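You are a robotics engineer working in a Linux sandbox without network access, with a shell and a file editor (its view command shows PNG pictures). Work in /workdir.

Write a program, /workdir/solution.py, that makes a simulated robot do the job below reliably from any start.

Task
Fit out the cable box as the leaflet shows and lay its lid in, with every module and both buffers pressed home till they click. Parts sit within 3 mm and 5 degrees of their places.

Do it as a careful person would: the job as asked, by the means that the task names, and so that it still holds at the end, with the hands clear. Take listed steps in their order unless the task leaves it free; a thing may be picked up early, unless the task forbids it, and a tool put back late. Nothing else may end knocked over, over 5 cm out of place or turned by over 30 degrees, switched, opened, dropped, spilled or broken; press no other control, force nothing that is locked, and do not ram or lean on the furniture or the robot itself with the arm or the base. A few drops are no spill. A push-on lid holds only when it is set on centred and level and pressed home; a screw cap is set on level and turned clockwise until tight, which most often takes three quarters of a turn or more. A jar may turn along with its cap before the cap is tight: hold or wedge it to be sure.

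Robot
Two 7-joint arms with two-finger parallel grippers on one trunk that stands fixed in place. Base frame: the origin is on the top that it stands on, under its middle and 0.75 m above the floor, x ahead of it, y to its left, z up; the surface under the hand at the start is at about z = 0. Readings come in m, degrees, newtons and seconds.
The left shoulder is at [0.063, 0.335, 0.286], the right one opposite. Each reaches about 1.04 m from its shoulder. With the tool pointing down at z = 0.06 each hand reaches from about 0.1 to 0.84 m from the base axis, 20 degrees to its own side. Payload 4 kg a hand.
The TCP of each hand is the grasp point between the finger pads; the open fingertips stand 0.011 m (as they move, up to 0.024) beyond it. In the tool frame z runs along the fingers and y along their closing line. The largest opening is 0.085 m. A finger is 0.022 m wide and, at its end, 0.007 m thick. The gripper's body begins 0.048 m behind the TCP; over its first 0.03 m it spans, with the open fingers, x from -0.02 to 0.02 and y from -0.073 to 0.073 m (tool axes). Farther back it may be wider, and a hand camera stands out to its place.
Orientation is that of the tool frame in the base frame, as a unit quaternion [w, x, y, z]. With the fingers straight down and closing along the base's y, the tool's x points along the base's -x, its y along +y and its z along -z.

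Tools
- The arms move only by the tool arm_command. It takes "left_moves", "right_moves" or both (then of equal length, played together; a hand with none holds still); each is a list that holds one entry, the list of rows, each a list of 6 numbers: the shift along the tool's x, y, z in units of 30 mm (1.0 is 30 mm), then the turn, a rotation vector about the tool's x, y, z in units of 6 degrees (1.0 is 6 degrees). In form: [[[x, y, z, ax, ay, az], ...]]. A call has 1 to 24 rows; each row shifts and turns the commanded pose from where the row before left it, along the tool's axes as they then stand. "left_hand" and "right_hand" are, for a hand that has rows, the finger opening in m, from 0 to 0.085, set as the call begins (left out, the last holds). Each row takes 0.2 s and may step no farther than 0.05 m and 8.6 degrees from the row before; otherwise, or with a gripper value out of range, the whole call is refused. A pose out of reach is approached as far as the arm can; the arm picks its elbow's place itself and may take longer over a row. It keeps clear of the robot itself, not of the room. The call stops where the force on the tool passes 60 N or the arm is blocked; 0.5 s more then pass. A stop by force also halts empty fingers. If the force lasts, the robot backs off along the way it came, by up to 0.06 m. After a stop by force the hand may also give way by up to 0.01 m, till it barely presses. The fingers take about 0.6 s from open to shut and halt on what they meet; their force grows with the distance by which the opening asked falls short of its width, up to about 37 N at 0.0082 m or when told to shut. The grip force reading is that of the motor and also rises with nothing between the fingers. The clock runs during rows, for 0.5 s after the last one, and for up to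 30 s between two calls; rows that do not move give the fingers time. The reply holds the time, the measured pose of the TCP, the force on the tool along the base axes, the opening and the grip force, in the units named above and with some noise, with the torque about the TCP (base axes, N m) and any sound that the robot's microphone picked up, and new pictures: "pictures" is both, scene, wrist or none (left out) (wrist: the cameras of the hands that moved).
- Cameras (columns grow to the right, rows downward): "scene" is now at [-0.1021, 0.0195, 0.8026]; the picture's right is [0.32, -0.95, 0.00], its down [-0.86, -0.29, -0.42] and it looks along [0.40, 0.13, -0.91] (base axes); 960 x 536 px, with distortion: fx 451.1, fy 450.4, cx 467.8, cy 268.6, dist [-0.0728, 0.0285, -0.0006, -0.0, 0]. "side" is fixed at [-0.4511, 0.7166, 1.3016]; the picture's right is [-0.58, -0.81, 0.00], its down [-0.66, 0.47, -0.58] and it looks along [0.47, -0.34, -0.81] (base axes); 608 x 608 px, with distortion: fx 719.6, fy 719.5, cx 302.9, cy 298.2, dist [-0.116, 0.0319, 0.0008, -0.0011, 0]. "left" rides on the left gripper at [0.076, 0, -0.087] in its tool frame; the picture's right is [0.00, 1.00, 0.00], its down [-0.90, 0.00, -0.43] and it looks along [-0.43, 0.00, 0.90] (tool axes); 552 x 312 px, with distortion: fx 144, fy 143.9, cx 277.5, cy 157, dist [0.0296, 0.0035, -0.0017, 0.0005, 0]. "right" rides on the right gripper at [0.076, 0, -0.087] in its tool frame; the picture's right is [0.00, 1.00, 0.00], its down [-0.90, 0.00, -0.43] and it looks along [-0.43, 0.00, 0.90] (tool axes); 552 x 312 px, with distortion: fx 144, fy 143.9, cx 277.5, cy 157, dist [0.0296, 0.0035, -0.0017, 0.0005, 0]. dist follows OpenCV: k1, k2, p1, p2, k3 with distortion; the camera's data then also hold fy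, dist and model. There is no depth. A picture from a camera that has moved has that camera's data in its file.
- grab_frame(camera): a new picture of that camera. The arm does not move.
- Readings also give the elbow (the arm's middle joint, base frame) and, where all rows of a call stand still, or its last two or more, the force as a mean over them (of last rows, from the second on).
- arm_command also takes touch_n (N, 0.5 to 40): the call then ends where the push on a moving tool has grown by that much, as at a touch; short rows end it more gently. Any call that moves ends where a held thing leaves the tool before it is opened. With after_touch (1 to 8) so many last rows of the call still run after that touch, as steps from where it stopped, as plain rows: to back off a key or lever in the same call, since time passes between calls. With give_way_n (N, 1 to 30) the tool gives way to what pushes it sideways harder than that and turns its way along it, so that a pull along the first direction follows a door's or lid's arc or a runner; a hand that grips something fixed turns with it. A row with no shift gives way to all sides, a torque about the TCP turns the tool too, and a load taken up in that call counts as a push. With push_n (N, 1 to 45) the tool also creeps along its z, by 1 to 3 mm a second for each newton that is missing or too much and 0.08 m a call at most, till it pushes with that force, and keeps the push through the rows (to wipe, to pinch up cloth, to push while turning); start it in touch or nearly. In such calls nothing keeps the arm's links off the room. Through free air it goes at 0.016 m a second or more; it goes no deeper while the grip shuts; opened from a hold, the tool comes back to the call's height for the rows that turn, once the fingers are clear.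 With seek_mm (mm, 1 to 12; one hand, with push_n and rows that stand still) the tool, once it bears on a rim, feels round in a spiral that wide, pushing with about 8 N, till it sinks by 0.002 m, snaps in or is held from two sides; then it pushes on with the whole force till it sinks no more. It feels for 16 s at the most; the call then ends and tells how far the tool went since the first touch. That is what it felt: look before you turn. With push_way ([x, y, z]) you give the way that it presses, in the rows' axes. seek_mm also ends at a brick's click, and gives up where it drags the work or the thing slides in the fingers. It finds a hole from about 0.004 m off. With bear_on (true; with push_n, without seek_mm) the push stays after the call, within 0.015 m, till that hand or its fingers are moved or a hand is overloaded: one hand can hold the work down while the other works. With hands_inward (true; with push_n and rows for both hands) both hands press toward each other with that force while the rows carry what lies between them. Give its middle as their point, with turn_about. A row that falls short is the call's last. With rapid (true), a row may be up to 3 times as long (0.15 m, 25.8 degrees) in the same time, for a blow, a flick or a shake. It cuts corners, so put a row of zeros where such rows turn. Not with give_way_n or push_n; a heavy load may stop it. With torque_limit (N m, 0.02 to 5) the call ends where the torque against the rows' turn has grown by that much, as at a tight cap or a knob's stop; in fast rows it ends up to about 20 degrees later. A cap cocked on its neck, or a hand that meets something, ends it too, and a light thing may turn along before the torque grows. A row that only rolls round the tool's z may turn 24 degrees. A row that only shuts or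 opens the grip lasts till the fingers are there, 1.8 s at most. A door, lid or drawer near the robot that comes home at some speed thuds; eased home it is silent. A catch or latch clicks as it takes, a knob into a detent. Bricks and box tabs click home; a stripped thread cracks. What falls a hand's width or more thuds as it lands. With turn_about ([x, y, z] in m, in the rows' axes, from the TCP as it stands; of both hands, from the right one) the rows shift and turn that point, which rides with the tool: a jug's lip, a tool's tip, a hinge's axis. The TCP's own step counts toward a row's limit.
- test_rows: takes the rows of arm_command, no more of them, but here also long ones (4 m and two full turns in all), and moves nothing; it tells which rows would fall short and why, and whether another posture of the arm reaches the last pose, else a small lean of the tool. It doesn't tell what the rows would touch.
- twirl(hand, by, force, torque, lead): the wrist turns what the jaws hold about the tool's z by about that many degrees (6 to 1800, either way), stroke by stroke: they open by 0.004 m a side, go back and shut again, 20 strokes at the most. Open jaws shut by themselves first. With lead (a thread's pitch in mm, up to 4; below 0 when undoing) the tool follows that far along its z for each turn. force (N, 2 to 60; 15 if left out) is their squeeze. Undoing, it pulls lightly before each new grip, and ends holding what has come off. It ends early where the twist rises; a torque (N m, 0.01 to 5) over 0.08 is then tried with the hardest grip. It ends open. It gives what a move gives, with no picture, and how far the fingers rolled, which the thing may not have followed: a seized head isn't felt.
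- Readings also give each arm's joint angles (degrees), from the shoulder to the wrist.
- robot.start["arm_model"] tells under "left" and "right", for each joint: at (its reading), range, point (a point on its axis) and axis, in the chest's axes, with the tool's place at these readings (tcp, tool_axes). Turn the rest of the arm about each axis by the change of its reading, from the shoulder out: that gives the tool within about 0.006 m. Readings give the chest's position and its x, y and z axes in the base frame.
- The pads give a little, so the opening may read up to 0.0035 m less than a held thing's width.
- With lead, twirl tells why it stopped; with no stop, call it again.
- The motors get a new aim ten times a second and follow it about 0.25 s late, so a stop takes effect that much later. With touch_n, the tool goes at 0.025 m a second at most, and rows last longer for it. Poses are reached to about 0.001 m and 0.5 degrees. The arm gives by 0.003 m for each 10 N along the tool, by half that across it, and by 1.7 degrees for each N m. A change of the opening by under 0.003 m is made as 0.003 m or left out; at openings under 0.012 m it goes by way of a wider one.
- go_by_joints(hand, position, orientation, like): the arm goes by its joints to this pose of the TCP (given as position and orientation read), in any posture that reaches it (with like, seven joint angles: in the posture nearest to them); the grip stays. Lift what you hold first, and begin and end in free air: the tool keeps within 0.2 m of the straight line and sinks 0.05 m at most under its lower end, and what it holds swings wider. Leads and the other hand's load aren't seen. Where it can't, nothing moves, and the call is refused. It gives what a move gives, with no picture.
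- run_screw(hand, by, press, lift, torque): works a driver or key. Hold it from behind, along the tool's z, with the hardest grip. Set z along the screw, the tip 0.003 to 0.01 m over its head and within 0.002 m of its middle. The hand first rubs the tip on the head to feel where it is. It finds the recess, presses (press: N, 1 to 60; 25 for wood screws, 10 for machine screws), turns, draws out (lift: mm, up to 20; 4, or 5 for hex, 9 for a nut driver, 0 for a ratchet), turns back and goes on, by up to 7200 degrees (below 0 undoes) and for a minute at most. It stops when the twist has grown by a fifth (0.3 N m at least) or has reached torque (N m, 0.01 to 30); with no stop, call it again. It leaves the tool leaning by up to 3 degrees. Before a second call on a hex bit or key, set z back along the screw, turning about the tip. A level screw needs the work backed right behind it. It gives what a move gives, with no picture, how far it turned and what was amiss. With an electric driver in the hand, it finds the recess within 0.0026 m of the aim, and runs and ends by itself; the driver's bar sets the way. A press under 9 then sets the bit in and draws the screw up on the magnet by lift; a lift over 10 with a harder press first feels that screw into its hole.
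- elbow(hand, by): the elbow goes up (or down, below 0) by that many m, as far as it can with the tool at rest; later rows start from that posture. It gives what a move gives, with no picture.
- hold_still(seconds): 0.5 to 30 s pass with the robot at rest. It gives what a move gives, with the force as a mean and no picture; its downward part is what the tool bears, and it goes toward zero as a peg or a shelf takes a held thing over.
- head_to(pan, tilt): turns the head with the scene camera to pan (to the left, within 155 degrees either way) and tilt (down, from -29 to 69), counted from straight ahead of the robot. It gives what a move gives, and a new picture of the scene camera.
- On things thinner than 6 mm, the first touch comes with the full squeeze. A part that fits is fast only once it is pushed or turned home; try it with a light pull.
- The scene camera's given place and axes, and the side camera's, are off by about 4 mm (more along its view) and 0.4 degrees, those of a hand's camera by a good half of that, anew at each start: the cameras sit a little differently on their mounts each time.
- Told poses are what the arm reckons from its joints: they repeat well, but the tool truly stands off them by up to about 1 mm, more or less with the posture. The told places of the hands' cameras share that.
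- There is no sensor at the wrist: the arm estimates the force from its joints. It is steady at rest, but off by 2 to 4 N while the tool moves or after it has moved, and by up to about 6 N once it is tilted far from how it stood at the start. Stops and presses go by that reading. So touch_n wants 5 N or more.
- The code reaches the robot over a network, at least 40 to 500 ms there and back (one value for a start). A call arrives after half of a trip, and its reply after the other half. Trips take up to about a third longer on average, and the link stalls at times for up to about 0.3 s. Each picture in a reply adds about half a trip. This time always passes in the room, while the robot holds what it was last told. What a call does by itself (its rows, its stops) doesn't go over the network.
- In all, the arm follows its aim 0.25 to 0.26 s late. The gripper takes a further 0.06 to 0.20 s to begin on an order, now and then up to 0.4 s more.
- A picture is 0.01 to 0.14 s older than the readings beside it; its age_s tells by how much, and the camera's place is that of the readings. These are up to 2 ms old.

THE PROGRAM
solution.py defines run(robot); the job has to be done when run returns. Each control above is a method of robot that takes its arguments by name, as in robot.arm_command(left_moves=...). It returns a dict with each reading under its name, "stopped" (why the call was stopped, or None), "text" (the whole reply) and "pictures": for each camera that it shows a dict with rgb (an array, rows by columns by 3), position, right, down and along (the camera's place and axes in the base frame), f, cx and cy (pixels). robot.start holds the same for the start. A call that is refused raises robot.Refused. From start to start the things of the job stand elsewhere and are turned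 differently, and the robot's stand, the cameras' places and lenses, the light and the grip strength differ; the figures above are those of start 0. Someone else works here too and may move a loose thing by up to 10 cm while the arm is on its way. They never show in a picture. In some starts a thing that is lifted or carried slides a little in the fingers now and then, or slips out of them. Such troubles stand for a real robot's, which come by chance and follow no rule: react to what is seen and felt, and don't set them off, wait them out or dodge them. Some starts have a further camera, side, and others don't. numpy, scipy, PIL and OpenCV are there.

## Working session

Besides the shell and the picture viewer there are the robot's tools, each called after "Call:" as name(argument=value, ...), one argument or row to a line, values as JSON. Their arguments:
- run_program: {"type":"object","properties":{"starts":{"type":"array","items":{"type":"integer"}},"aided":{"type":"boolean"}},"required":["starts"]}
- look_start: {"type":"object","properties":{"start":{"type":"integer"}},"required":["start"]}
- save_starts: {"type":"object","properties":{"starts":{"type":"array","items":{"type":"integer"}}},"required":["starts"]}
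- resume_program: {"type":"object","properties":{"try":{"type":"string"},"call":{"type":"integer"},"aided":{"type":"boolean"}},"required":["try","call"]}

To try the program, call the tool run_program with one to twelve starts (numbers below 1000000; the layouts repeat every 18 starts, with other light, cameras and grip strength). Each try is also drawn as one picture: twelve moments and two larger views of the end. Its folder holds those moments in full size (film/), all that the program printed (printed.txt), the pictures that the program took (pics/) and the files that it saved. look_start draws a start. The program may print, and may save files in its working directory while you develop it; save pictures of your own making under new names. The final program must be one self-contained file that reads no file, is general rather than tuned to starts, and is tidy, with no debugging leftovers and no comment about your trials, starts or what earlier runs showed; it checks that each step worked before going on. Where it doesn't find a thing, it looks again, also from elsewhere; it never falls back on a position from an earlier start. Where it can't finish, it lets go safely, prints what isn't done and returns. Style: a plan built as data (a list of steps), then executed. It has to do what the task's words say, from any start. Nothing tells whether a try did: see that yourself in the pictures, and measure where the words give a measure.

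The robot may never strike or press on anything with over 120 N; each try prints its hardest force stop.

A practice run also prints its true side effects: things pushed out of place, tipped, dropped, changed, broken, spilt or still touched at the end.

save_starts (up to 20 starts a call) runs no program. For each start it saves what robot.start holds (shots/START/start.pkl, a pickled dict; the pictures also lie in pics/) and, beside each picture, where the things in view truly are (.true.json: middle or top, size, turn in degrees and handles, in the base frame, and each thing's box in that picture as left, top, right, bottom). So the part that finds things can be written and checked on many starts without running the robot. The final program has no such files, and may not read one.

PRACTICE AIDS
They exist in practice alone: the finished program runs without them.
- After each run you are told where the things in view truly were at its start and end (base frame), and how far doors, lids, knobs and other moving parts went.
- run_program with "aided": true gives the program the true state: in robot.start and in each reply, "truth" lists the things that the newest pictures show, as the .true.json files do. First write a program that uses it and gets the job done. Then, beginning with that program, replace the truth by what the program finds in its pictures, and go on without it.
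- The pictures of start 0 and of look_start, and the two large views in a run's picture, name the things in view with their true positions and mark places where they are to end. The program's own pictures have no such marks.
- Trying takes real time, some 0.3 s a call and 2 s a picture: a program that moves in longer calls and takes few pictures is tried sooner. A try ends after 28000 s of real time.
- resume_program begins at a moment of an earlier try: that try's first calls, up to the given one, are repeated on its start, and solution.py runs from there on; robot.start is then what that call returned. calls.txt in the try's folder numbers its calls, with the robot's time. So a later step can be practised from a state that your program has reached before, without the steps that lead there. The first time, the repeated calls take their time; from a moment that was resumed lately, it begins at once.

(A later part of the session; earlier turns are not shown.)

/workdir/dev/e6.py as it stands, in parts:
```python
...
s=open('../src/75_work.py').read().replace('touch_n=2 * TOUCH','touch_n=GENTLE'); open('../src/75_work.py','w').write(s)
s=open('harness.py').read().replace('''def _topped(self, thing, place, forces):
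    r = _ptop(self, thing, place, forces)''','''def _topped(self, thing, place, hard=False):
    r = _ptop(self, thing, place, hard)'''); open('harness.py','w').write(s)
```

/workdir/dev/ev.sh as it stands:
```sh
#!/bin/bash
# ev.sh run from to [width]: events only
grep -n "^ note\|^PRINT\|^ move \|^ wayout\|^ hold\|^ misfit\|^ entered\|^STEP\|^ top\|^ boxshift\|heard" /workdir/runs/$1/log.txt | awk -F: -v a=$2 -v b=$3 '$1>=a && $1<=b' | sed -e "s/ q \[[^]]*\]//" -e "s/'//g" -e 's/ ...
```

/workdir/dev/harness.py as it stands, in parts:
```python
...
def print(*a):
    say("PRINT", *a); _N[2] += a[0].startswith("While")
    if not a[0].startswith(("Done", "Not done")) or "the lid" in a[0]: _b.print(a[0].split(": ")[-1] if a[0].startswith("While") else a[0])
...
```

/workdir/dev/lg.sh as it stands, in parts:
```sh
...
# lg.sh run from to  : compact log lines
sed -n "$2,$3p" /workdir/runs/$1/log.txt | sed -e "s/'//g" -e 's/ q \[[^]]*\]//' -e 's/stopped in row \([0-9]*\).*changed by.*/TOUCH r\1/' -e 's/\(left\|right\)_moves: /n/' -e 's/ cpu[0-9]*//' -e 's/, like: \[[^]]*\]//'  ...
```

```bash
cd /workdir && sed -n '170,182p;190,218p;268,291p' runs/056_start159/log.txt | sed -e "s/ cpu[0-9]* //" -e "s/'//g" -e "s/ q \[[^]]*\]//" | cut -c1-230
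```

```text
   view 34 right
 note switch (220.0 -121.0 27.0 | yaw -223.3 tilt 0.2) sup 0.85 shown 76 score 0.00 ok
 hold [-0.   0.3 -0. ] [ 0.  -0.   0.1]
 note box (292.6 -204.0 -3.6 | yaw -43.1 tilt 0.0) sup 0.90 shown 705 score 0.00 ok
   c105 t367arm {right_moves: 1, touch_n: 6} (220.2 -119.8 68.2 | yaw -132.7 tilt 0.4) F [0.8, 1.9, 1.6] w44.8   
   c106 t368arm {right_moves: 3, touch_n: 6} (220.0 -119.8 65.1 | yaw -132.7 tilt 0.3) F [0.3, 1.6, 1.6] w44.8   
   c107 t370arm {right_moves: 17, touch_n: 6} (221.2 -119.8 60.1 | yaw -132.7 tilt 0.3) F [-0.6, 0.2, 1.3] w44.8  stopped in row 6 (right hand): the force on the tool changed by as much as was asked; the commanded pose now lies on
   c108 t372arm {right_moves: 14, touch_n: 6} (220.4 -119.8 58.3 | yaw -132.7 tilt 0.3) F [-0.1, 0.4, 3.6] w44.8  stopped in row 4 (right hand): the force on the tool changed by as much as was asked; the commanded pose now lies on
   c109 t374arm {right_moves: 12, touch_n: 6} (220.5 -119.8 58.3 | yaw -132.7 tilt 0.2) F [-0.4, -0.2, 3.8] w44.8  stopped in row 4 (right hand): the force on the tool changed by as much as was asked; the commanded pose now lies o
   c110 t379arm {right_moves: 23, touch_n: 25} (221.1 -119.1 43.2 | yaw -132.7 tilt 0.5) F [-1.1, 1.4, 5.8] w44.8  stopped in row 22 (right hand): the force on the tool changed by as much as was asked; the commanded pose now lies 
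   c111 t382arm {right_moves: 23, touch_n: 40} (221.2 -119.1 43.4 | yaw -133.1 tilt 0.3) F [-1.0, 1.1, 7.7] w44.8  stopped in row 9 (right hand): the force on the tool changed by as much as was asked; the commanded pose now lies o
 entered True [ 0.2  1.2 -3.2]
   c112 t383arm {right_moves: 1, right_hand: 0.057} (221.1 -119.2 43.2 | yaw -133.1 tilt 0.3) F [-1.0, 1.4, 1.5] w57.6   
   c117 t391arm {right_moves: 1, pictures: wrist} (216.1 -126.7 88.4 | yaw -120.1 tilt 19.9) F [-1.3, 0.8, 0.0] w57.6   
   view 36 right
   c118 t394go_ {hand: right, like: [33.0, 24.0, 0.0, 133.0, -31.0, 36.0, -36.0]} (214.1 -115.7 88.7 | yaw -209.9 tilt 20.1) F [0.5, 3.4, 0.1] w57.6   
   c119 t395arm {right_moves: 1, pictures: wrist} (213.9 -115.7 88.6 | yaw -209.8 tilt 20.1) F [0.5, 3.6, 0.2] w57.6   
   view 37 right
 note box (292.7 -203.6 -3.6 | yaw -43.1 tilt 0.0) sup 0.86 shown 1051 score 0.00 ok
 note switch (220.6 -119.1 10.8 | yaw -223.1 tilt 0.5) sup 0.94 shown 166 score 0.72 ok
 misfit switch aside 0.5 high 6.5 askew 0.5
   c120 t398arm {right_moves: 1, right_hand: 0.022} (213.9 -115.7 88.6 | yaw -209.8 tilt 20.1) F [0.4, 3.5, 0.2] w22.4   
   c121 t401go_ {hand: right, like: [51.0, 19.0, 0.0, 121.0, -2.0, 55.0, -3.0]} (218.5 -121.8 143.9 | yaw -133.1 tilt 14.7) F [-0.7, 2.7, -0.6] w22.4   
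   c122 test_rows {right_moves: 5} every row is in reach
   c123 t405arm {right_moves: 14, touch_n: 6} (218.3 -121.9 77.1 | yaw -133.2 tilt 14.9) F [-1.0, 1.8, 2.2] w22.4   
   c124 t407arm {right_moves: 17, touch_n: 6} (218.1 -122.5 70.1 | yaw -133.2 tilt 14.9) F [-0.4, 1.9, 0.3] w22.4  stopped in row 8 (right hand): the force on the tool changed by as much as was asked; the commanded pose now lies o
   c125 t409arm {right_moves: 13, touch_n: 6} (218.4 -122.2 70.0 | yaw -133.2 tilt 14.7) F [-0.6, 1.3, 0.8] w22.4  stopped in row 3 (right hand): the force on the tool changed by as much as was asked; the commanded pose now lies o
   c126 t410arm {right_moves: 1} (218.6 -122.0 69.6 | yaw -133.2 tilt 14.7) F [-2.0, 0.1, 17.0] w22.4   
   c127 t411arm {right_moves: 1} (218.9 -121.8 69.1 | yaw -133.2 tilt 14.5) F [-2.1, 1.5, 23.6] w22.8   
   c128 t412arm {right_moves: 1} (218.7 -121.5 68.9 | yaw -133.2 tilt 14.5) F [-1.7, 0.4, 28.1] w22.8   
   c129 t413arm {right_moves: 1} (218.8 -121.8 68.3 | yaw -133.3 tilt 14.1) F [-0.1, -2.3, 32.4] w21.2   
   c130 t415arm {right_moves: 1} (218.8 -121.5 68.4 | yaw -133.1 tilt 14.1) F [-1.8, -0.7, 38.2] w19.2   
   c131 t416arm {right_moves: 1} (218.9 -121.6 68.3 | yaw -133.2 tilt 14.0) F [-1.5, -0.2, 42.8] w19.6   
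   c132 t417arm {right_moves: 1} (218.9 -121.6 68.3 | yaw -133.2 tilt 13.9) F [-1.6, -0.5, 45.5] w19.6   
   c133 t418arm {right_moves: 1} (218.8 -121.6 68.1 | yaw -133.2 tilt 13.7) F [-0.4, 0.0, 50.1] w20.0   
   c134 t418arm {right_moves: 1} (219.0 -121.9 68.0 | yaw -133.2 tilt 13.7) F [-1.3, -0.3, 52.8] w20.0   
   c135 t420arm {right_moves: 1} (219.0 -122.0 67.9 | yaw -133.2 tilt 13.5) F [-0.4, 0.0, 58.6] w20.4   
   c136 t422arm {right_moves: 5} (218.9 -121.7 70.1 | yaw -133.1 tilt 14.6) F [-0.1, 0.7, 1.4] w21.6  stopped in row 5 (right hand): the held thing left the tool; the commanded pose is now the measured one 
   c137 t424arm {right_moves: 23, touch_n: 12} (219.4 -121.5 68.6 | yaw -133.1 tilt 14.6) F [0.3, 1.7, 2.6] w21.6  stopped in row 10 (right hand): the force on the tool changed by as much as was asked; the commanded pose now lies 
   c138 t426arm {right_moves: 3} (219.0 -121.8 83.1 | yaw -133.1 tilt 14.6) F [0.1, 2.3, 0.2] w21.6   
   c139 t428arm {right_moves: 6} (218.5 -121.9 143.9 | yaw -133.1 tilt 14.6) F [-0.3, 0.5, 1.3] w21.6   
 top switch 5.2
   c178 test_rows {left_moves: 5} every row is in reach
   c179 t496arm {left_moves: 14, touch_n: 6} (220.2 -119.1 75.9 | yaw -133.2 tilt 18.0) F [-1.5, -2.1, -0.9] w22.4   
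   c180 t499arm {left_moves: 17, touch_n: 6} (220.4 -119.2 68.5 | yaw -133.2 tilt 18.0) F [0.0, -3.2, 0.3] w22.4  stopped in row 8 (left hand): the force on the tool changed by as much as was asked; the commanded pose now lies on 
   c181 t500arm {left_moves: 12, touch_n: 6} (221.3 -119.5 68.3 | yaw -133.2 tilt 18.0) F [-1.1, -1.7, -0.8] w22.4  stopped in row 4 (left hand): the force on the tool changed by as much as was asked; the commanded pose now lies o
   c182 t502arm {left_moves: 12, touch_n: 6} (220.9 -119.1 68.3 | yaw -133.2 tilt 18.0) F [-0.9, -2.1, -1.4] w22.4  stopped in row 3 (left hand): the force on the tool changed by as much as was asked; the commanded pose now lies o
   c183 t503arm {left_moves: 1} (221.8 -120.0 68.0 | yaw -133.1 tilt 18.2) F [0.2, 0.3, 9.9] w22.8   
   c184 t504arm {left_moves: 1} (223.1 -121.4 68.1 | yaw -133.1 tilt 18.2) F [0.6, -2.0, 18.1] w23.2   
   c185 t506arm {left_moves: 1} (224.4 -122.3 68.2 | yaw -133.0 tilt 18.1) F [-0.2, -1.0, 22.2] w20.0   
   c186 t507arm {left_moves: 1} (224.5 -122.4 68.1 | yaw -133.0 tilt 18.1) F [-0.5, -0.1, 27.0] w20.4   
   c187 t508arm {left_moves: 1} (224.6 -122.5 68.1 | yaw -133.0 tilt 18.1) F [-0.6, 0.3, 29.0] w20.4   
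   c188 t509arm {left_moves: 1} (224.7 -122.6 68.0 | yaw -133.0 tilt 18.2) F [-1.3, -0.3, 32.5] w20.4   
   c189 t510arm {left_moves: 1} (224.4 -122.2 68.0 | yaw -132.9 tilt 18.3) F [-1.2, -1.5, 35.3] w20.4   
   c190 t511arm {left_moves: 1} (224.7 -122.6 68.0 | yaw -133.1 tilt 18.2) F [-0.5, -0.3, 38.6] w20.8   
   c191 t512arm {left_moves: 1} (224.6 -122.5 67.9 | yaw -133.1 tilt 18.3) F [-0.7, -0.8, 40.3] w20.8   
   c192 t513arm {left_moves: 1} (224.7 -122.5 67.9 | yaw -133.1 tilt 18.3) F [-0.9, 0.2, 44.1] w20.8   
   c193 t514arm {left_moves: 1} (224.7 -122.5 67.8 | yaw -133.0 tilt 18.4) F [-1.7, -0.3, 47.5] w21.2   
   c194 t515arm {left_moves: 1} (224.8 -122.6 67.8 | yaw -133.0 tilt 18.4) F [-1.9, 0.1, 49.5] w21.2   
   c195 t516arm {left_moves: 1} (224.5 -122.3 67.7 | yaw -133.0 tilt 18.5) F [-1.5, -0.6, 53.5] w21.2   
   c196 t517arm {left_moves: 1} (224.7 -122.6 67.7 | yaw -133.0 tilt 18.4) F [-0.3, 0.5, 55.3] w21.6   
   c197 t518arm {left_moves: 1} (225.3 -122.2 68.4 | yaw -133.0 tilt 18.4) F [-1.2, -1.9, 3.0] w19.6  stopped in row 1 (left hand): the force on the tool passed its limit at 60 N (the readings are from after the stop); the command
   c198 t521arm {left_moves: 23, touch_n: 12} (225.7 -122.3 68.3 | yaw -133.1 tilt 18.3) F [-1.0, -0.4, 1.5] w22.8  stopped in row 11 (left hand): the force on the tool changed by as much as was asked; the commanded pose now lies 
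   c199 t522arm {left_moves: 3} (224.6 -122.6 82.7 | yaw -133.0 tilt 18.4) F [-0.4, -1.7, -0.5] w22.8   
   c200 t524arm {left_moves: 6} (221.3 -120.4 142.1 | yaw -133.4 tilt 17.8) F [-2.0, -2.4, -1.1] w22.8   
 top switch 4.8
```

```bash
cd /workdir && ls dev/*.py | tr '\n' ' '; echo; grep -n "presses\|def pokes\|def poke" src/*.py | head; sed -n '/^def pokes/,/^def /p' src/25_shapes.py; cat > dev/t_hard.py <<'EOF'
"""All hard presses (bear_down) in the logs: kind, tilt, opening, force before the snap, stop peak."""
import glob, re, sys
import numpy as np
first = int(sys.argv[1]) if len(sys.argv) > 1 else 44
pat = re.compile(r"c(\d+) t\d+ cpu\d+ arm (\{.*?\}) \((\S+) (\S+) (\S+) \| yaw (\S+) tilt (\S+)\) q \[.*?\] F \[(.*?)\] w(\S+)(.*)")
for path in sorted(glob.glob('/workdir/runs/0*/log.txt')):
    run = path.split('/')[-2]
    if int(run[:3]) < first: continue
    step, seq, note = '', [], ''
    def flush():
        if len(seq) >= 2 and max(s['F'][2] for s in seq) > 12 and 'click' in step:
            snap = next((i for i, s in enumerate(seq) if 'snap' in s['rest']), None)
            before = seq[snap - 1] if snap else max(seq, key=lambda s: s['F'][2])
            peak = re.search(r'limit at (\d+)', ' '.join(s['rest'] for s in seq))
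            blocked = 'blocked' in ' '.join(s['rest'] for s in seq)
            drop = before['p'][2] - seq[snap]['p'][2] if snap else 0
            print(f"{run[:3]}_{run[9:]:4s} c{seq[0]['c']:<5d}{step.split()[3][:7]:8s} tilt {seq[0]['tilt']:4.0f} w{seq[0]['w']:3.0f} {'SNAP' if snap is not None else 'no  '} F {before['F'][2]:3.0f} lat {np.hypot(*before['F'][:2]):3.0f} drop {drop:4.1f} slid {np.hypot(*(before['p']-seq[0]['p'])[:2]):3.1f} {'PEAK '+peak.group(1) if peak else ''}{' blocked' if blocked else ''} | {note}")
    for line in open(path):
        m = pat.search(line)
        if m and re.fullmatch(r"\{'\w+_moves': 1\}", m.group(2)):
            seq.append(dict(c=int(m.group(1)), p=np.array([float(m.group(i)) for i in (3, 4, 5)]), tilt=float(m.group(7)),
                            F=np.array(eval(m.group(8))), w=float(m.group(9)), rest=m.group(10)))
            continue
        flush(); seq = []
        if line.startswith('STEP'): step = line
        if line.startswith(' misfit'): note = ' '.join(line.split()[-6:])
EOF
python dev/t_hard.py 38 | cut -c1-130
```

```text
dev/ba.py dev/ba1.py dev/base0.py dev/build.py dev/clicks.py dev/ctx.py dev/e1.py dev/e2.py dev/e3.py dev/e4.py dev/e5.py dev/e6.py dev/ed.py dev/exp3.py dev/exp_common.py dev/fake.py dev/final050.py dev/harness.py dev/ins.py dev/leaf.py dev/mk_b2.py dev/mk_bench.py dev/mk_cases.py dev/rec.py dev/resume.py dev/show.py dev/show_starts.py dev/slips.py dev/sol.py dev/t1.py dev/t_126.py dev/t_126b.py dev/t_82.py dev/t_84.py dev/t_b2.py dev/t_b3.py dev/t_ba.py dev/t_box.py dev/t_box2.py dev/t_buf.py dev/t_buf2.py dev/t_buf3.py dev/t_buf4.py dev/t_buf5.py dev/t_buf6.py dev/t_bufoff.py dev/t_bufset.py dev/t_c1.py dev/t_carry.py dev/t_cases.py dev/t_cue.py dev/t_cue2.py dev/t_cue3.py dev/t_cue4.py dev/t_detect.py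 dev/t_droop.py dev/t_f.py dev/t_f2.py dev/t_g.py dev/t_g2.py dev/t_g3.py dev/t_gr.py dev/t_hold.py dev/t_host.py dev/t_leaf.py dev/t_lid.py dev/t_light.py dev/t_map.py dev/t_marks.py dev/t_marks2.py dev/t_mast.py dev/t_mc.py dev/t_mosaic.py dev/t_plan.py dev/t_prof.py dev/t_ref.py dev/t_ref2.py dev/t_rim.py dev/t_room.py dev/t_route.py dev/t_seek.py dev/t_slide.py dev/t_spot.py dev/t_stock.py dev/t_why.py dev/t_why2.py dev/t_x.py dev/t_x2.py dev/truth.py dev/vis.py dev/x_drop.py dev/x_flat.py dev/x_hang.py dev/x_nudge.py dev/x_one.py dev/x_place.py dev/x_set.py dev/x_short.py dev/x_stock.py dev/x_survey.py dev/x_two.py dev/x_wig.py dev/xp_head.py dev/y_try.py 
src/25_shapes.py:101:def pokes(point, closing=ALONG_Y, width=0):
src/25_shapes.py:112:    def __init__(self, solids, edges, grasps=(), rests=(), symmetry=1, presses=()):
src/25_shapes.py:113:        self.solids, self.edges, self.presses = solids, np.array(edges, float), presses
src/25_shapes.py:181:    presses = pokes((0, 0, 33), ALONG_X, span) + pokes((0, 0, 33)) * (not span)
src/25_shapes.py:182:    return Shape(solids, rims(solids), grasps, ANY_FACE, 2, presses)
src/75_work.py:86:        clicks, presses, felt, seated, progress = self.body.clicks, 0, np.inf, False, -1
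src/75_work.py:94:                down = not step.clicks and felt < (1.1 if step.flush else 2.3) * MM and presses >= (step.flush or black)
src/75_work.py:98:                elif entered and presses < (4 if step.clicks else 2):
src/75_work.py:99:                    presses += 1
src/75_work.py:102:                    presses, felt = 0, np.inf
def pokes(point, closing=ALONG_Y, width=0):
    """Poses from which to press on a point of a part's top: the fingertips' lowest edge is just over it."""
    frame = pose(np.add(point, (0, 0, 8)) * MM) @ closing
    tips = [frame @ turn(y=lean) @ shift(-np.sign(lean) * 10 * MM, 0, fingertip(width * MM))
            for lean in range(-45, 46, 15)]
    return [Grasp(tip @ DOWN @ turn(z=flip), width * MM, 0, (0,)) for tip in tips for flip in (0, 180)]


class Shape:
    """A rigid part. Its x runs along the box, its y to the box's back and its z up from its foot."""

    def __init__(self, solids, edges, grasps=(), rests=(), symmetry=1, presses=()):
        self.solids, self.edges, self.presses = solids, np.array(edges, float), presses
        self.corners = solids.corners()
        self.middle = (self.corners.min(0) + self.corners.max(0)) / 2
        self.radius = np.linalg.norm(self.corners - self.middle, axis=1).max()
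        self.likes = [turn(z=360 * index / symmetry) for index in range(symmetry)]
        self.rests = [self.laid(rest) for rest in rests]
        lying = np.reshape([rest @ like for rest in self.rests for like in self.likes], (-1, 4, 4))
        self.grasps = [grasp for grasp in grasps if hand_solids(grasp.width).bottoms(lying @ grasp.tool).max() > 0]

    def laid(self, attitude):
        """The pose in which the part, turned like this, lies on a table with its middle over the origin."""
        x, y, _ = attitude[:3, :3] @ self.middle
        return pose((-x, -y, -(self.edges[:, 0] @ attitude[2, :3]).min()), attitude[:3, :3])

    def showing(self, eye, edges):
        """Which of the edge samples show from an eye that is given in the part's frame."""
        grazing = np.abs((unit(edges[:, 0] - eye) * edges[:, 2]).sum(1)) < np.sin(np.pi / 24)
        return grazing & ~self.solids.hide(eye, edges[:, 0])

    @cached_property
    def sketch(self):
        """A few edge samples, directions all round, and which samples show from each direction."""
        edges = self.edges[np.random.default_rng(0).permutation(len(self.edges))[:180]]
        sights = unit(np.array([way for way in itertools.product(range(-4, 5), repeat=3) if 4 in np.abs(way)]))
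        return edges, sights, np.array([self.showing(self.middle + sight * (0.2 + self.radius), edges)
                                        for sight in sights])


UPRIGHT, OVERTURNED = turn(), turn(y=180)
ANY_FACE = (UPRIGHT, turn(y=90), turn(x=90), OVERTURNED)


def box_shape():
040_101  c484  buffer   tilt   14 w  0 no   F  59 lat   2 drop  0.0 slid 1.4  | aside 0.3 high 1.8 askew 2.5
040_101  c509  buffer   tilt    5 w  0 SNAP F  36 lat   3 drop  0.2 slid 0.9  | aside 1.5 high 1.4 askew 5.2
040_102  c199  switch   tilt   30 w 22 no   F  56 lat   2 drop  0.0 slid 1.4 PEAK 61 | aside 0.3 high 4.3 askew 0.3
040_102  c222  switch   tilt   33 w 22 no   F  58 lat   2 drop  0.0 slid 0.5  | aside 0.3 high 2.8 askew 3.1
040_102  c281  socket   tilt   15 w  0 no   F  41 lat   1 drop  0.0 slid 1.6  blocked | aside 0.0 high -0.0 askew 0.0
040_102  c307  socket   tilt   15 w  0 no   F  38 lat   2 drop  0.0 slid 0.7  blocked | aside 0.0 high 2.2 askew 0.0
040_102  c349  socket   tilt   13 w  0 SNAP F  21 lat   6 drop  0.9 slid 1.1  | aside 0.2 high 3.0 askew 4.0
040_102  c443  socket   tilt    0 w  0 SNAP F  32 lat   2 drop  2.4 slid 1.9  | aside 0.0 high -0.0 askew 0.0
040_102  c734  buffer   tilt   21 w  0 no   F  31 lat   1 drop  0.0 slid 2.2  blocked | aside 1.0 high 0.4 askew 5.6
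040_102  c760  buffer   tilt   16 w  0 no   F  34 lat   3 drop  0.0 slid 2.5  blocked | aside 0.8 high 0.9 askew 3.3
040_102  c837  buffer   tilt    2 w  0 SNAP F  37 lat   5 drop  0.9 slid 0.5  | aside 2.5 high 1.7 askew 15.3
040_99   c515  buffer   tilt    2 w  0 SNAP F  29 lat   4 drop  0.7 slid 0.3  | aside 0.2 high 1.7 askew 2.5
040_99   c616  buffer   tilt    3 w  0 SNAP F  34 lat   5 drop  0.4 slid 1.3  | aside 0.4 high 0.6 askew 3.0
043_102  c198  switch   tilt   30 w 22 SNAP F  32 lat   1 drop  1.4 slid 0.5  | aside 0.4 high 4.7 askew 0.6
043_102  c250  socket   tilt   30 w  0 SNAP F  33 lat   2 drop  3.0 slid 0.1  | aside 0.0 high -0.0 askew 0.0
043_102  c294  socket   tilt   15 w  0 SNAP F  38 lat   1 drop  2.2 slid 0.2  | aside 0.0 high -0.0 askew 0.0
043_102  c645  buffer   tilt   25 w  0 SNAP F  34 lat   3 drop  1.0 slid 0.2  | aside 1.2 high 0.6 askew 6.5
043_102  c712  buffer   tilt   16 w  0 no   F  58 lat   1 drop  0.0 slid 0.8  | aside 2.5 high 1.3 askew 15.7
043_102  c738  buffer   tilt    2 w  0 SNAP F  40 lat   6 drop  0.8 slid 0.4  | aside 0.9 high 0.6 askew 2.0
044_117  c436  buffer   tilt   14 w  0 SNAP F  17 lat   2 drop  1.0 slid 0.0  | aside 0.4 high 1.1 askew 2.5
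044_126  c209  charger  tilt   13 w  0 SNAP F  36 lat   2 drop  3.6 slid 1.0  | aside 0.4 high 6.6 askew 2.3
044_126  c265  data     tilt    2 w  0 SNAP F  28 lat   4 drop  3.8 slid 0.3  | aside 0.3 high 6.4 askew 1.5
044_145  c321  data     tilt   31 w  0 SNAP F  38 lat   2 drop  1.9 slid 0.1  | aside 1.1 high 4.2 askew 1.2
049_135  c482  buffer   tilt   13 w  0 no   F  57 lat   3 drop  0.0 slid 0.3  | aside 1.8 high 1.3 askew 13.3
049_138  c121  switch   tilt   33 w 22 SNAP F  35 lat   2 drop  4.3 slid 0.3  | aside 0.5 high 6.1 askew 3.0
049_140  c459  buffer   tilt   14 w  0 SNAP F  32 lat   1 drop  0.3 slid 0.6  | aside 0.9 high 0.6 askew 1.8
051_156  c591  buffer   tilt   30 w  0 SNAP F  39 lat   2 drop  0.8 slid 0.2  | aside 1.1 high -1.1 askew 0.6
051_156  c661  buffer   tilt   13 w  0 no   F  58 lat   2 drop  0.0 slid 0.4  | aside 0.6 high 0.9 askew 2.2
051_156  c687  buffer   tilt   15 w  0 no   F  60 lat   3 drop  0.0 slid 0.7  | aside 0.6 high 0.8 askew 0.0
051_156  c714  buffer   tilt   15 w  0 SNAP F  37 lat   2 drop  0.5 slid 0.2  | aside 0.6 high 0.8 askew 0.0
056_159  c126  switch   tilt   15 w 22 no   F  59 lat   0 drop  0.0 slid 0.4  | aside 0.5 high 6.5 askew 0.5
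056_159  c153  switch   tilt   12 w 22 no   F  60 lat   4 drop  0.0 slid 0.7  | aside 0.8 high 4.9 askew 2.9
056_159  c183  switch   tilt   18 w 23 no   F  55 lat   1 drop  0.0 slid 3.9 PEAK 60 | aside 0.1 high 5.4 askew 3.1
056_159  c214  switch   tilt   48 w 22 no   F  56 lat   6 drop  0.0 slid 1.5  blocked | aside 0.4 high 5.1 askew 2.7
056_159  c313  switch   tilt   13 w 22 no   F  56 lat   2 drop  0.0 slid 0.5  | aside 0.3 high 6.6 askew 2.3
056_159  c339  switch   tilt   18 w 23 no   F  59 lat   2 drop  0.0 slid 0.7  | aside 0.4 high 5.2 askew 3.5
056_159  c368  switch   tilt   42 w 22 no   F  57 lat   5 drop  0.0 slid 0.3  | aside 0.9 high 5.7 askew 3.2
056_159  c396  switch   tilt   11 w 22 no   F  57 lat   4 drop  0.0 slid 0.6  | aside 0.9 high 5.8 askew 3.4
056_159  c486  switch   tilt   44 w 22 SNAP F  41 lat   1 drop  3.6 slid 0.3  | aside 0.6 high 7.5 askew 2.6
056_159  c537  socket   tilt   15 w  0 no   F  57 lat   2 drop  0.0 slid 0.6  | aside 0.0 high 0.0 askew 0.0
056_159  c560  socket   tilt   15 w  0 SNAP F  36 lat   3 drop  3.9 slid 0.3  | aside 0.0 high 4.4 askew 0.0
056_159  c651  charger  tilt   14 w  0 SNAP F  51 lat   3 drop  3.3 slid 0.1 PEAK 123 | aside 0.8 high 6.3 askew 1.4
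056_159  c704  data     tilt    1 w  0 SNAP F  32 lat   4 drop  3.8 slid 0.2  | aside 0.2 high 6.5 askew 0.4
056_160  c394  buffer   tilt   15 w  0 SNAP F  49 lat   3 drop  0.4 slid 0.4  | aside 0.1 high 0.9 askew 0.9
056_160  c468  buffer   tilt   12 w  0 SNAP F  34 lat   2 drop  0.2 slid 0.2  | aside 0.5 high 1.9 askew 2.2
056_163  c307  data     tilt   30 w  0 SNAP F  50 lat   1 drop  4.2 slid 1.4  | aside 0.7 high 6.2 askew 0.8
056_164  c162  switch   tilt   15 w 22 SNAP F  53 lat   3 drop  3.8 slid 1.3 PEAK 86 | aside 0.3 high 6.2 askew 1.4
056_164  c242  socket   tilt   15 w  0 SNAP F  55 lat   2 drop  3.9 slid 1.0 PEAK 74 | aside 0.0 high -0.0 askew 0.0
```

```bash
cd /workdir
n=$(grep -n "^STEP click a buffer into the left" runs/056_start161/log.txt | cut -d: -f1); dev/ev.sh 056_start161 $n 5000 170 | grep -v "note box" | head -70; grep -n "test_rows" runs/056_start161/log.txt | grep -v "every row" | head -4 | cut -c1-400
```

```text
598:STEP click a buffer into the left hole call 372
610: note buffer (105.4 -264.9 1.3 -170.6 90.0) sup 0.69 n0 score 0.76 ok
611: move buffer NONE 0.8s
612: wayout (105.4 -264.9 1.3 -170.6 90.0) (149.7 -257.1 1.3 -170.6 90.0) 1.1s
640: note buffer (142.8 -251.7 12.9 -204.4 0.0) sup 0.20 n0 score 0.12 REJECTED
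669: note frame (243.1 -161.2 37.9 -38.0 0.0) sup 0.74 n2475 ok
676: note buffer (116.4 -275.8 1.3 -179.6 90.0) sup 0.39 n0 score 0.39 REJECTED
683: note frame (241.7 -162.0 37.9 -37.5 0.0) sup 0.61 n442 ok
684: note buffer (234.0 -304.4 -10.0 -46.3 16.3) sup 0.66 n26 score 0.41 REJECTED
692: note buffer (169.6 -22.1 1.3 -181.6 90.0) sup 0.35 n0 score 0.28 REJECTED
700: note buffer (232.5 -309.6 12.9 51.8 0.0) sup 0.26 n0 REJECTED
763: note frame (242.3 -162.4 37.9 -37.5 0.0) sup 0.73 n3233 ok
772: note buffer (839.4 -386.9 1.3 15.7 90.0) sup 0.25 n0 score 0.18 REJECTED
785: note buffer (116.3 -277.0 1.3 -190.5 90.0) sup 0.52 n0 score 0.50 ok
793: note buffer (115.6 -277.5 1.3 -195.0 90.0) sup 0.51 n0 score 0.55 ok
794: move buffer NONE 0.8s
795: wayout (115.6 -277.5 1.3 -195.0 90.0) (160.6 -277.5 1.3 -195.0 90.0) 3.7s
826: note buffer (156.5 -274.9 1.3 -201.0 90.0) sup 0.17 n0 score 0.07 REJECTED
855: note frame (242.9 -161.5 37.9 -37.9 0.0) sup 0.70 n3042 ok
864: note buffer (-255.2 180.3 1.3 -107.0 90.0) sup 0.25 n0 score 0.16 REJECTED
877: note buffer (198.1 298.2 1.3 12.9 90.0) sup 0.21 n0 score 0.13 REJECTED
885: note buffer (189.3 -9.4 1.3 -225.3 90.0) sup 0.26 n0 score 0.18 REJECTED
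897: note buffer (126.2 -284.5 1.3 -192.8 90.0) sup 0.47 n0 score 0.50 ok
905: note buffer (125.8 -283.7 1.3 -192.6 90.0) sup 0.46 n0 score 0.47 ok
906: move buffer NONE 0.7s
907: wayout (125.8 -283.7 1.3 -192.6 90.0) (170.1 -291.5 1.3 -192.6 90.0) 1.1s
917:PRINT  the right arm would fall short.
929: note buffer (126.0 -283.8 1.3 -192.4 90.0) sup 0.36 n0 score 0.37 REJECTED
958: note frame (242.7 -161.8 37.9 -37.7 0.0) sup 0.74 n2740 ok
967: note buffer (126.1 -283.5 1.3 -188.9 90.0) sup 0.47 n0 score 0.49 ok
975: note buffer (125.6 -285.2 1.3 -199.3 90.0) sup 0.48 n0 score 0.50 ok
976: move buffer NONE 0.7s
977: wayout (125.6 -285.2 1.3 -199.3 90.0) (169.9 -293.0 1.3 -199.3 90.0) 2.7s
985:PRINT  the right arm would fall short.
997: note buffer (125.7 -283.8 1.3 -190.7 90.0) sup 0.39 n0 score 0.39 ok
998: move buffer NONE 0.7s
999: wayout (125.7 -283.8 1.3 -190.7 90.0) (170.0 -291.6 1.3 -190.7 90.0) 1.2s
1009:PRINT  the right arm would fall short.
1073: note frame (242.2 -161.9 37.9 -37.5 0.0) sup 0.74 n3010 ok
1082: note buffer (856.2 -368.0 1.3 -100.3 90.0) sup 0.24 n0 score 0.17 REJECTED
1090: note buffer (121.9 -50.3 1.3 70.0 90.0) sup 0.31 n0 score 0.21 REJECTED
1102: note buffer (126.3 -284.7 1.3 -193.1 90.0) sup 0.48 n0 score 0.51 ok
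1110: note buffer (126.3 -284.7 1.3 -193.1 90.0) sup 0.50 n0 score 0.55 ok
1111: move buffer NONE 0.8s
1112: wayout (126.3 -284.7 1.3 -193.1 90.0) (170.6 -292.5 1.3 -193.1 90.0) 1.2s
1122:PRINT  the right arm would fall short.
1134: note buffer (126.2 -284.0 1.3 -192.7 90.0) sup 0.36 n0 score 0.38 ok
1135: move buffer NONE 0.8s
1136: wayout (126.2 -284.0 1.3 -192.7 90.0) (170.5 -291.8 1.3 -192.7 90.0) 1.3s
1145:PRINT  the right arm would fall short.
1158: note buffer (125.8 -284.4 1.3 -192.2 90.0) sup 0.52 n0 score 0.52 ok
1159: move buffer NONE 0.8s
1160: wayout (125.8 -284.4 1.3 -192.2 90.0) (170.1 -292.2 1.3 -192.2 90.0) 1.3s
1169:PRINT  the right arm would fall short.
1181: note buffer (125.7 -283.6 1.3 -191.1 90.0) sup 0.36 n0 score 0.40 ok
1182: move buffer NONE 0.8s
1183: wayout (125.7 -283.6 1.3 -191.1 90.0) (170.0 -291.4 1.3 -191.1 90.0) 1.3s
1192:PRINT  the right arm would fall short.
1257: note frame (242.2 -162.2 37.9 -37.5 0.0) sup 0.74 n3129 ok
1266: note buffer (848.1 -376.5 1.3 -95.6 90.0) sup 0.26 n0 score 0.17 REJECTED
1278: note buffer (126.0 -284.4 1.3 -189.0 90.0) sup 0.49 n0 score 0.48 ok
1286: note buffer (125.9 -284.3 1.3 -192.7 90.0) sup 0.47 n0 score 0.46 ok
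1287: move buffer NONE 0.8s
1288: wayout (125.9 -284.3 1.3 -192.7 90.0) (170.2 -292.2 1.3 -192.7 90.0) 1.2s
1296:PRINT  the right arm would fall short.
1308: note buffer (125.8 -284.0 1.3 -190.9 90.0) sup 0.34 n0 score 0.35 REJECTED
1336: note frame (242.5 -162.1 37.9 -37.5 0.0) sup 0.77 n2271 ok
1344: note buffer (318.2 -137.7 1.3 -78.1 90.0) sup 0.28 n0 score 0.20 REJECTED
1351: note buffer (388.5 -166.0 1.3 -231.8 90.0) sup 0.32 n0 score 0.24 REJECTED
1360: note frame (243.7 -160.1 37.9 -37.9 0.0) sup 0.83 n702 ok
916:   c600 test_rows {'right_moves': 4} right hand would fall short: row 3 (row 3: the arm would meet the robot's body; short by 0.007 m and 0.0 degrees; no clear posture reaches the last pose from here; it does with the tool turned by [-11
984:   c646 test_rows {'right_moves': 4} right hand would fall short: row 3 (row 3: the arm would meet the robot's body; short by 0.011 m and 0.0 degrees; no clear posture reaches the last pose from here; it does with the tool turned by [-11
1008:   c664 test_rows {'right_moves': 5} right hand would fall short: row 4 (row 4: the arm would meet the robot's body; short by 0.009 m and 0.0 degrees; no clear posture reaches the last pose from here; it does with the tool turned by [2.0
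1121:   c744 test_rows {'right_moves': 4} right hand would fall short: row 3 (row 3: the arm would meet the robot's body; short by 0.007 m and 0.0 degrees; no clear posture reaches the last pose from here; it does with the tool turned by [-11
```

```bash
cd /workdir && cat src/70_grasps.py; sed -n 83,122p src/75_work.py
```

```text
# ---------------------------------------------------------------- choosing grasps

LEAD = 60 * MM
MOUTH = 6 * MM
STEEPEST = 63
# About how far the robot keeps its grippers from its own body.
BERTH = 15 * MM


@dataclass(eq=False)
class Approach:
    """How an arm comes to a part at a place: from its hover along the lead to the mouth, then straight down."""
    arm: Arm
    grasp: Grasp
    like: np.ndarray
    stroke: np.ndarray
    opening: float
    posture: np.ndarray
    cost: float

    def poses(self, place):
        """The tool at the hover, at the mouth and on the part, for a part that lies about as planned."""
        tool = place @ self.like @ self.grasp.tool
        return [pose(stop[:3, 3] - self.stroke[-1, :3, 3]) @ tool for stop in self.stroke[::2]]


def approaches(arms, thing, place, grasps, entry=0.0, laden=True, likes=None):
    """The best approach for each arm and grasp that can get at a thing in a place, and take it along if laden."""
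    options = [(grasp, like, place @ like @ grasp.tool) for grasp in grasps for like in likes or thing.shape.likes]
    options = [option for option in options if -option[2][2, 2] > np.cos(np.radians(STEEPEST))]
    found = []
    for width in {grasp.width for grasp, _, _ in options}:
        shut = hand_solids(width)
        clear = [(grasp, like, tool) for grasp, like, tool in options
                 if grasp.width == width and shut.bottoms(tool) > arms[0].body.bench.height + 0.3 * MM]
        found += [approach for arm in arms if clear for approach in weighed(arm, thing, place, clear, entry, laden)]
    return {(approach.arm, approach.grasp): approach for approach in sorted(found, key=lambda approach: -approach.cost)}


def weighed(arm, thing, place, options, entry, laden):
    """The approaches that an arm can make for grasps of one width, with their costs."""
    picks, strokes = [], []
    for grasp, like, tool in options:
        mouth = raised(tool, entry + MOUTH)
        for way in [np.array([0, 0, 1])] + [-tool[:3, 2]] * bool(tool[2, 2] > -0.9):
            picks.append((grasp, like))
            strokes.append([pose(way * lead) @ mouth for lead in (LEAD, LEAD / 2, 0)] + [raised(tool, entry / 2), tool])
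    strokes, clearance = np.array(strokes), arm.clearance(without=thing)
    postures, costs = clearance.postures(strokes[:, ::2])
    costs += 4 * (1 + strokes[:, -1, 2, 2]) + [0.5 * grasp.cost + arm.misgivings(stroke[-1])
                                                for (grasp, _), stroke in zip(picks, strokes)]
    usable = np.flatnonzero(np.isfinite(costs))
    width, spares = picks[0][0].width, picks[0][0].spares
    usable = usable[hand_solids(width).gaps_to(clearance.room, strokes[usable, -1], 2 * MM) > 0]
    if laden:
        lifted = np.tile(place, (len(usable), 2, 1, 1))
        lifted[..., :3, 3] += strokes[usable, :2, :3, 3] - strokes[usable, -1:, :3, 3]
        tight = min(3 * MM, thing.shape.solids.gaps_to(clearance.room, place) - MM)
        usable = usable[(thing.shape.solids.gaps_to(clearance.room, lifted) > (2 * MM, tight)).all(1)]
    berths = gripper_solids(width + min(spares) * MM).gaps_to(arm.body.stand(), strokes[usable, ::2], BERTH)
    costs[usable] += 1.5 * ramp(berths.min(1), BERTH, BERTH / 2)
    room = clearance.room + thing.shape.solids.moved(place)
    for rank, spare in enumerate(spares):
        opening = width + spare * MM
        gaps = hand_solids(opening).gaps_to(room, strokes[usable], 8 * MM).min(1)
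        for index, gap in zip(usable, gaps):
            if gap > 1.2 * MM:
                yield Approach(arm, *picks[index], strokes[index], opening, postures[index],
                               costs[index] + 0.1 * rank + 1.5 * ramp(gap, 7 * MM, MM) ** 2)
        usable = usable[(gaps < 5 * MM) & (gaps > -6 * MM)]


def free_spots(body, thing, haste=False):
    """Points of the table with room round them: first those that both arms reach well or, in haste, those near the
    thing; last those where work has failed."""
    bench = body.bench
    points = bench.chart(0.02, 0.1).points(bench.height).reshape(-1, 3)
    room = body.blinds(bench.company(thing)).gaps(points + (0, 0, 15 * MM)) - min(thing.shape.radius, 0.08)
    reaches = np.array([np.linalg.norm((points - arm.chain.shoulder)[:, :2], axis=1) for arm in body.arms])
    strain, far = np.abs(reaches - 0.47).max(0), np.linalg.norm(points - bench.the(BOX).middle, axis=1)
    failed = sum(np.linalg.norm(points - tool[:3, 3], axis=1) < 0.08 for arm in body.arms for tool in arm.failures)
    costs = np.maximum(strain, 0.19) - np.minimum(room, 0.08) + 0.15 * far + failed
    spots = []
    for index in np.argsort(costs + haste * np.linalg.norm((points - thing.middle)[:, :2], axis=1)):
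        if room[index] > 25 * MM and all(np.linalg.norm(points[index] - spot) > 0.09 for spot in spots):
            spots.append(points[index])
    return spots


def stopovers(body, thing, spot, anyhow=False):
    """Poses in which a part can be laid down at a spot, to be taken up again in another way; unless it may lie anyhow,
    one that is the right way up stays so. A buffer that is tipped over is let go higher, as the fingers reach lower."""
    shape, room = thing.shape, body.blinds([thing])
    righted = abs(thing.place[2, 2] - shape.rests[0][2, 2]) < 0.3 or len(shape.rests) == 1
    spot = spot + (0, 0, 9 * MM * (thing.kind is BUFFER and not righted))
    places = [pose(spot) @ turn(z=yaw) @ rest for rest in shape.rests[:None if anyhow else 1 if righted else -1]
              for yaw in range(0, 180 if rest[2, 2] > 0.9 and len(shape.likes) > 1 else 360, 45)]
    return [place for place in places if thing.kind.small or (
        shape.solids.gaps_to(room, place) > 20 * MM and body.bench.bears(carry(place, shape.corners)))]


def arching(way, place):
    """An approach with the frame, changed so that it comes down in an arc round the far rail's place."""
    side = np.sign(way.grasp.tool[1, 3])
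    span = place[:3, 1] * side * 0.13
    stroke = [pose(span * (np.cos(angle) - 1) + (0, 0, 0.13 * np.sin(angle))) @ way.stroke[-1]
              for angle in np.radians((90, 60, 30, 0))]
    stroke = np.array([raised(stroke[0], LEAD)] + stroke)
    postures, costs = way.arm.clearance().postures(stroke[None])
    return replace(way, stroke=stroke, posture=postures[0], cost=way.cost + costs[0])


def best_pair(takes, gives):
    """The cheapest two approaches, one of each kind, that share arm and grasp, with their cost."""
    return min(((takes[key].cost + gives[key].cost + 2, takes[key], gives[key]) for key in takes if key in gives),
               key=lambda entry: entry[0], default=(np.inf, None, None))


def next_move(body, thing, seat, entry):
    """The first leg of the best way, if any, to bring a thing to its seat: how to take it, how to give it and where."""
    def ways(place, height=0.0):
        return approaches(body.arms, thing, place, thing.shape.grasps, height)

    places = [thing.place, seat]
    stands = [ways(thing.place, entry * (apart(thing.place, seat) < entry + MOUTH)), ways(seat, entry)]
    if not stands[1]:
        raise Trouble(f"no hand can get at the seat of the {thing.kind.name}")
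    for tried, spot in enumerate(free_spots(body, thing)[:14] + [None]):
        costs = np.array([[best_pair(takes, gives)[0] for gives in stands] for takes in stands])
        if thing.kind.small and body.bench.aloft(thing.shape, thing.place):
            costs[0, 1] = costs[1, 0] = np.inf
        lengths, onward = dijkstra(costs, indices=1, return_predecessors=True)
        if spot is None or not stands[0] or lengths[0] < 5.5 + 1.5 * tried:
            break
        places += stopovers(body, thing, spot)
        stands += [ways(place) for place in places[len(stands):]]
    if np.isinf(lengths[0]):
        return None, None, None
    return *best_pair(stands[0], stands[onward[0]])[1:], places[onward[0]]


@cache
def tiptoes():
    """Poses of the shut hand, leaning this way and that, in which its lowest point is at the origin."""
    balls, tools = hand_solids(0).balls, []
    for aside, ahead, roll in itertools.product(range(-45, 46, 15), range(-45, 46, 15), range(0, 360, 90)):
        tool = turn(x=aside) @ turn(y=ahead) @ DOWN @ turn(z=roll)
        points = carry(tool, balls[:, :3]) - balls[:, 3:] * (0, 0, 1)
        tools.append(pose(-points[points[:, 2] < points[:, 2].min() + 0.1 * MM].mean(0)) @ tool)
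    return np.array([tool for tool in tools if np.linalg.norm(tool[:3, 3]) < 30 * MM])


def nudges(thing, way):
    """Poses of the shut hand, in a thing's frame, for shoving the thing along a way or dragging it by its top."""
    points = carry(thing.place, thing.shape.corners) - thing.middle
    rear, low, high = (points @ way).min(), points[:, 2].min(), points[:, 2].max()
    spots = [(rear - behind * MM, aside * MM, low + 2 * MM) for behind in (5, 10, 17) for aside in (0, 5, -5)]
    if thing.kind is not BUFFER:
        spots.append((0, 0, high + 3 * MM))
    frame = inverse(thing.place) @ pose(thing.middle) @ turn(z=heading(way))
    return np.vstack([frame @ pose(spot) @ tiptoes() for spot in spots])


def way_out(body, thing):
    """How to come at a thing that no hand can take, and where to nudge it so that one can."""
    room = body.blinds([thing])
    tight = min(thing.shape.solids.gaps_to(room, thing.place), 4 * MM) - 2 * MM
    ways = sorted(spokes(36), key=lambda way: -abs(way @ thing.place[:3, 2]))
    for far, way in itertools.product((45, 20, 90, 160) if thing.kind is BUFFER else (20, 45, 90, 160), ways):
        places = np.array([pose(way * length * MM) @ thing.place for length in np.linspace(0, far, 2 + far // 15)])
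        if (thing.shape.solids.gaps_to(room, places).min() < tight or body.bench.peril(places[-1, :3, 3]) > 5
                or not approaches(body.arms, thing, places[-1], thing.shape.grasps)):
            continue
        tools = nudges(thing, way)
        clear = hand_solids(0).gaps_to(room, places[:, None] @ tools, 2 * MM).min(0) > MM
        grasps = [Grasp(tool, 0, 0, (0,)) for tool in tools[clear]]
        cost, take, _ = best_pair(*(approaches(body.arms, thing, place, grasps, laden=False, likes=[pose()])
                                    for place in (thing.place, places[-1])))
        if np.isfinite(cost):
            return take, places[-1]
    raise Trouble(f"no hand can get at the {thing.kind.name}")


def awkward(body, steps, place, among):
    """Those among the steps whose seats no hand gets at well with the box in a place."""
    bench, found = body.bench, []
    with bench.supposing():
        bench.move(bench.the(BOX), place)
        for step in steps:
            part, seat = bench.loose(step.kind, place @ step.seat), place @ step.seat
            if step in among and all(way.cost > 3.2 for way in
                                     approaches(body.arms, part, seat, part.shape.grasps, step.entry).values()):
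                found.append(step)
            part.place, part.found, part.fitted = seat, True, True
    return found


def box_shift(body, steps, origin):
    """How to take the box and where near its origin to shift it, if the hands then get at the seats better."""
    bench, box = body.bench, body.bench.the(BOX)
    start, room = box.place, body.blinds(bench.company(box))

    def ways(place):
        return approaches(body.arms, box, place, box.shape.grasps, 30 * MM, laden=False)

    def round_about(place, among):
        return [step for spoke in spokes(4) for step in awkward(body, steps, place @ pose(spoke * 4 * MM), among)]

    def clear(place):
        passing = np.array(between(start, place, 10 * MM, 6))
        gaps = box.shape.solids.gaps_to(room, passing)
        return bench.bears(carry(place, box.shape.corners)) and gaps[-1] > 12 * MM and gaps.min() > 2 * MM

    worst = round_about(start, steps)
    places = [origin @ pose(spoke * length) @ turn(z=yaw)
              for yaw in (0, 12, -12, 24, -24) for length in (0.025, 0.04) for spoke in spokes(12) if worst]
    fair = itertools.islice((place for place in places if clear(place) and not awkward(body, steps, place, worst)), 8)
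    for count, place in sorted(((len(round_about(place, worst)), place) for place in fair), key=lambda entry: entry[0]):
        cost, take, _ = best_pair(ways(start), ways(place))
        if count < len(worst) and np.isfinite(cost) and not awkward(body, steps, place, steps):
            return take, place
    return None, None
        """Look at the part and do what it needs next, till it has clicked or, if it has no catch, till sight and touch
        show it in its seat. A black part hardly shows in the dark box, so there it is followed by touch alone."""
        part = self.bench.loose(step.kind, self.seat(step))
        clicks, presses, felt, seated, progress = self.body.clicks, 0, np.inf, False, -1
        black = step.kind.colour == "black"
        for attempt in range(ATTEMPTS):
            with trying(step.words):
                self.regroup()
                if not (black and -3 * MM < felt < step.catch):
                    self.scout.locate(part, doubted=(attempt - progress) % 4 == 0)
                aside, high, askew = misfit(part, self.seat(step))
                down = not step.clicks and felt < (1.1 if step.flush else 2.3) * MM and presses >= (step.flush or black)
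                entered = aside < (3 + 2 * step.flush) * MM and abs(high) < step.catch + 2 * MM and askew < 20
                if down and aside < 5 * MM and abs(high) < 4 * MM and askew < 8:
                    seated = True
                elif entered and presses < (4 if step.clicks else 2):
                    presses += 1
                    felt = self.press_on(part, step)
                else:
                    presses, felt = 0, np.inf
                    if self.nudging or attempt == progress + 2:
                        self.scout.check_round(part)
                    felt = self.bring(part, step)
                progress = attempt
            if seated or (step.clicks and self.body.clicks > clicks):
                part.place, part.found, part.fitted = self.seat(step), self.box.found, True
                return
        raise Trouble(f"the {part.kind.name} is not in its seat")

    def press_on(self, part, step):
        """Press a part into its seat with the fingertips. Gives how high over it the part is then felt."""
        host = self.bench.host
        datum = self.press_top(host, host.place) if step.flush else 0
        felt = self.press_top(part, self.seat(step), hard=step.clicks) - datum
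        part.place = raised(self.seat(step), max(felt, 0))
        return felt

    def press_top(self, thing, place, hard=False):
        """Press on a thing's top. Gives how much higher that is than with the thing in a place."""
        with self.fingertips_over(thing, hard) as arm:
```

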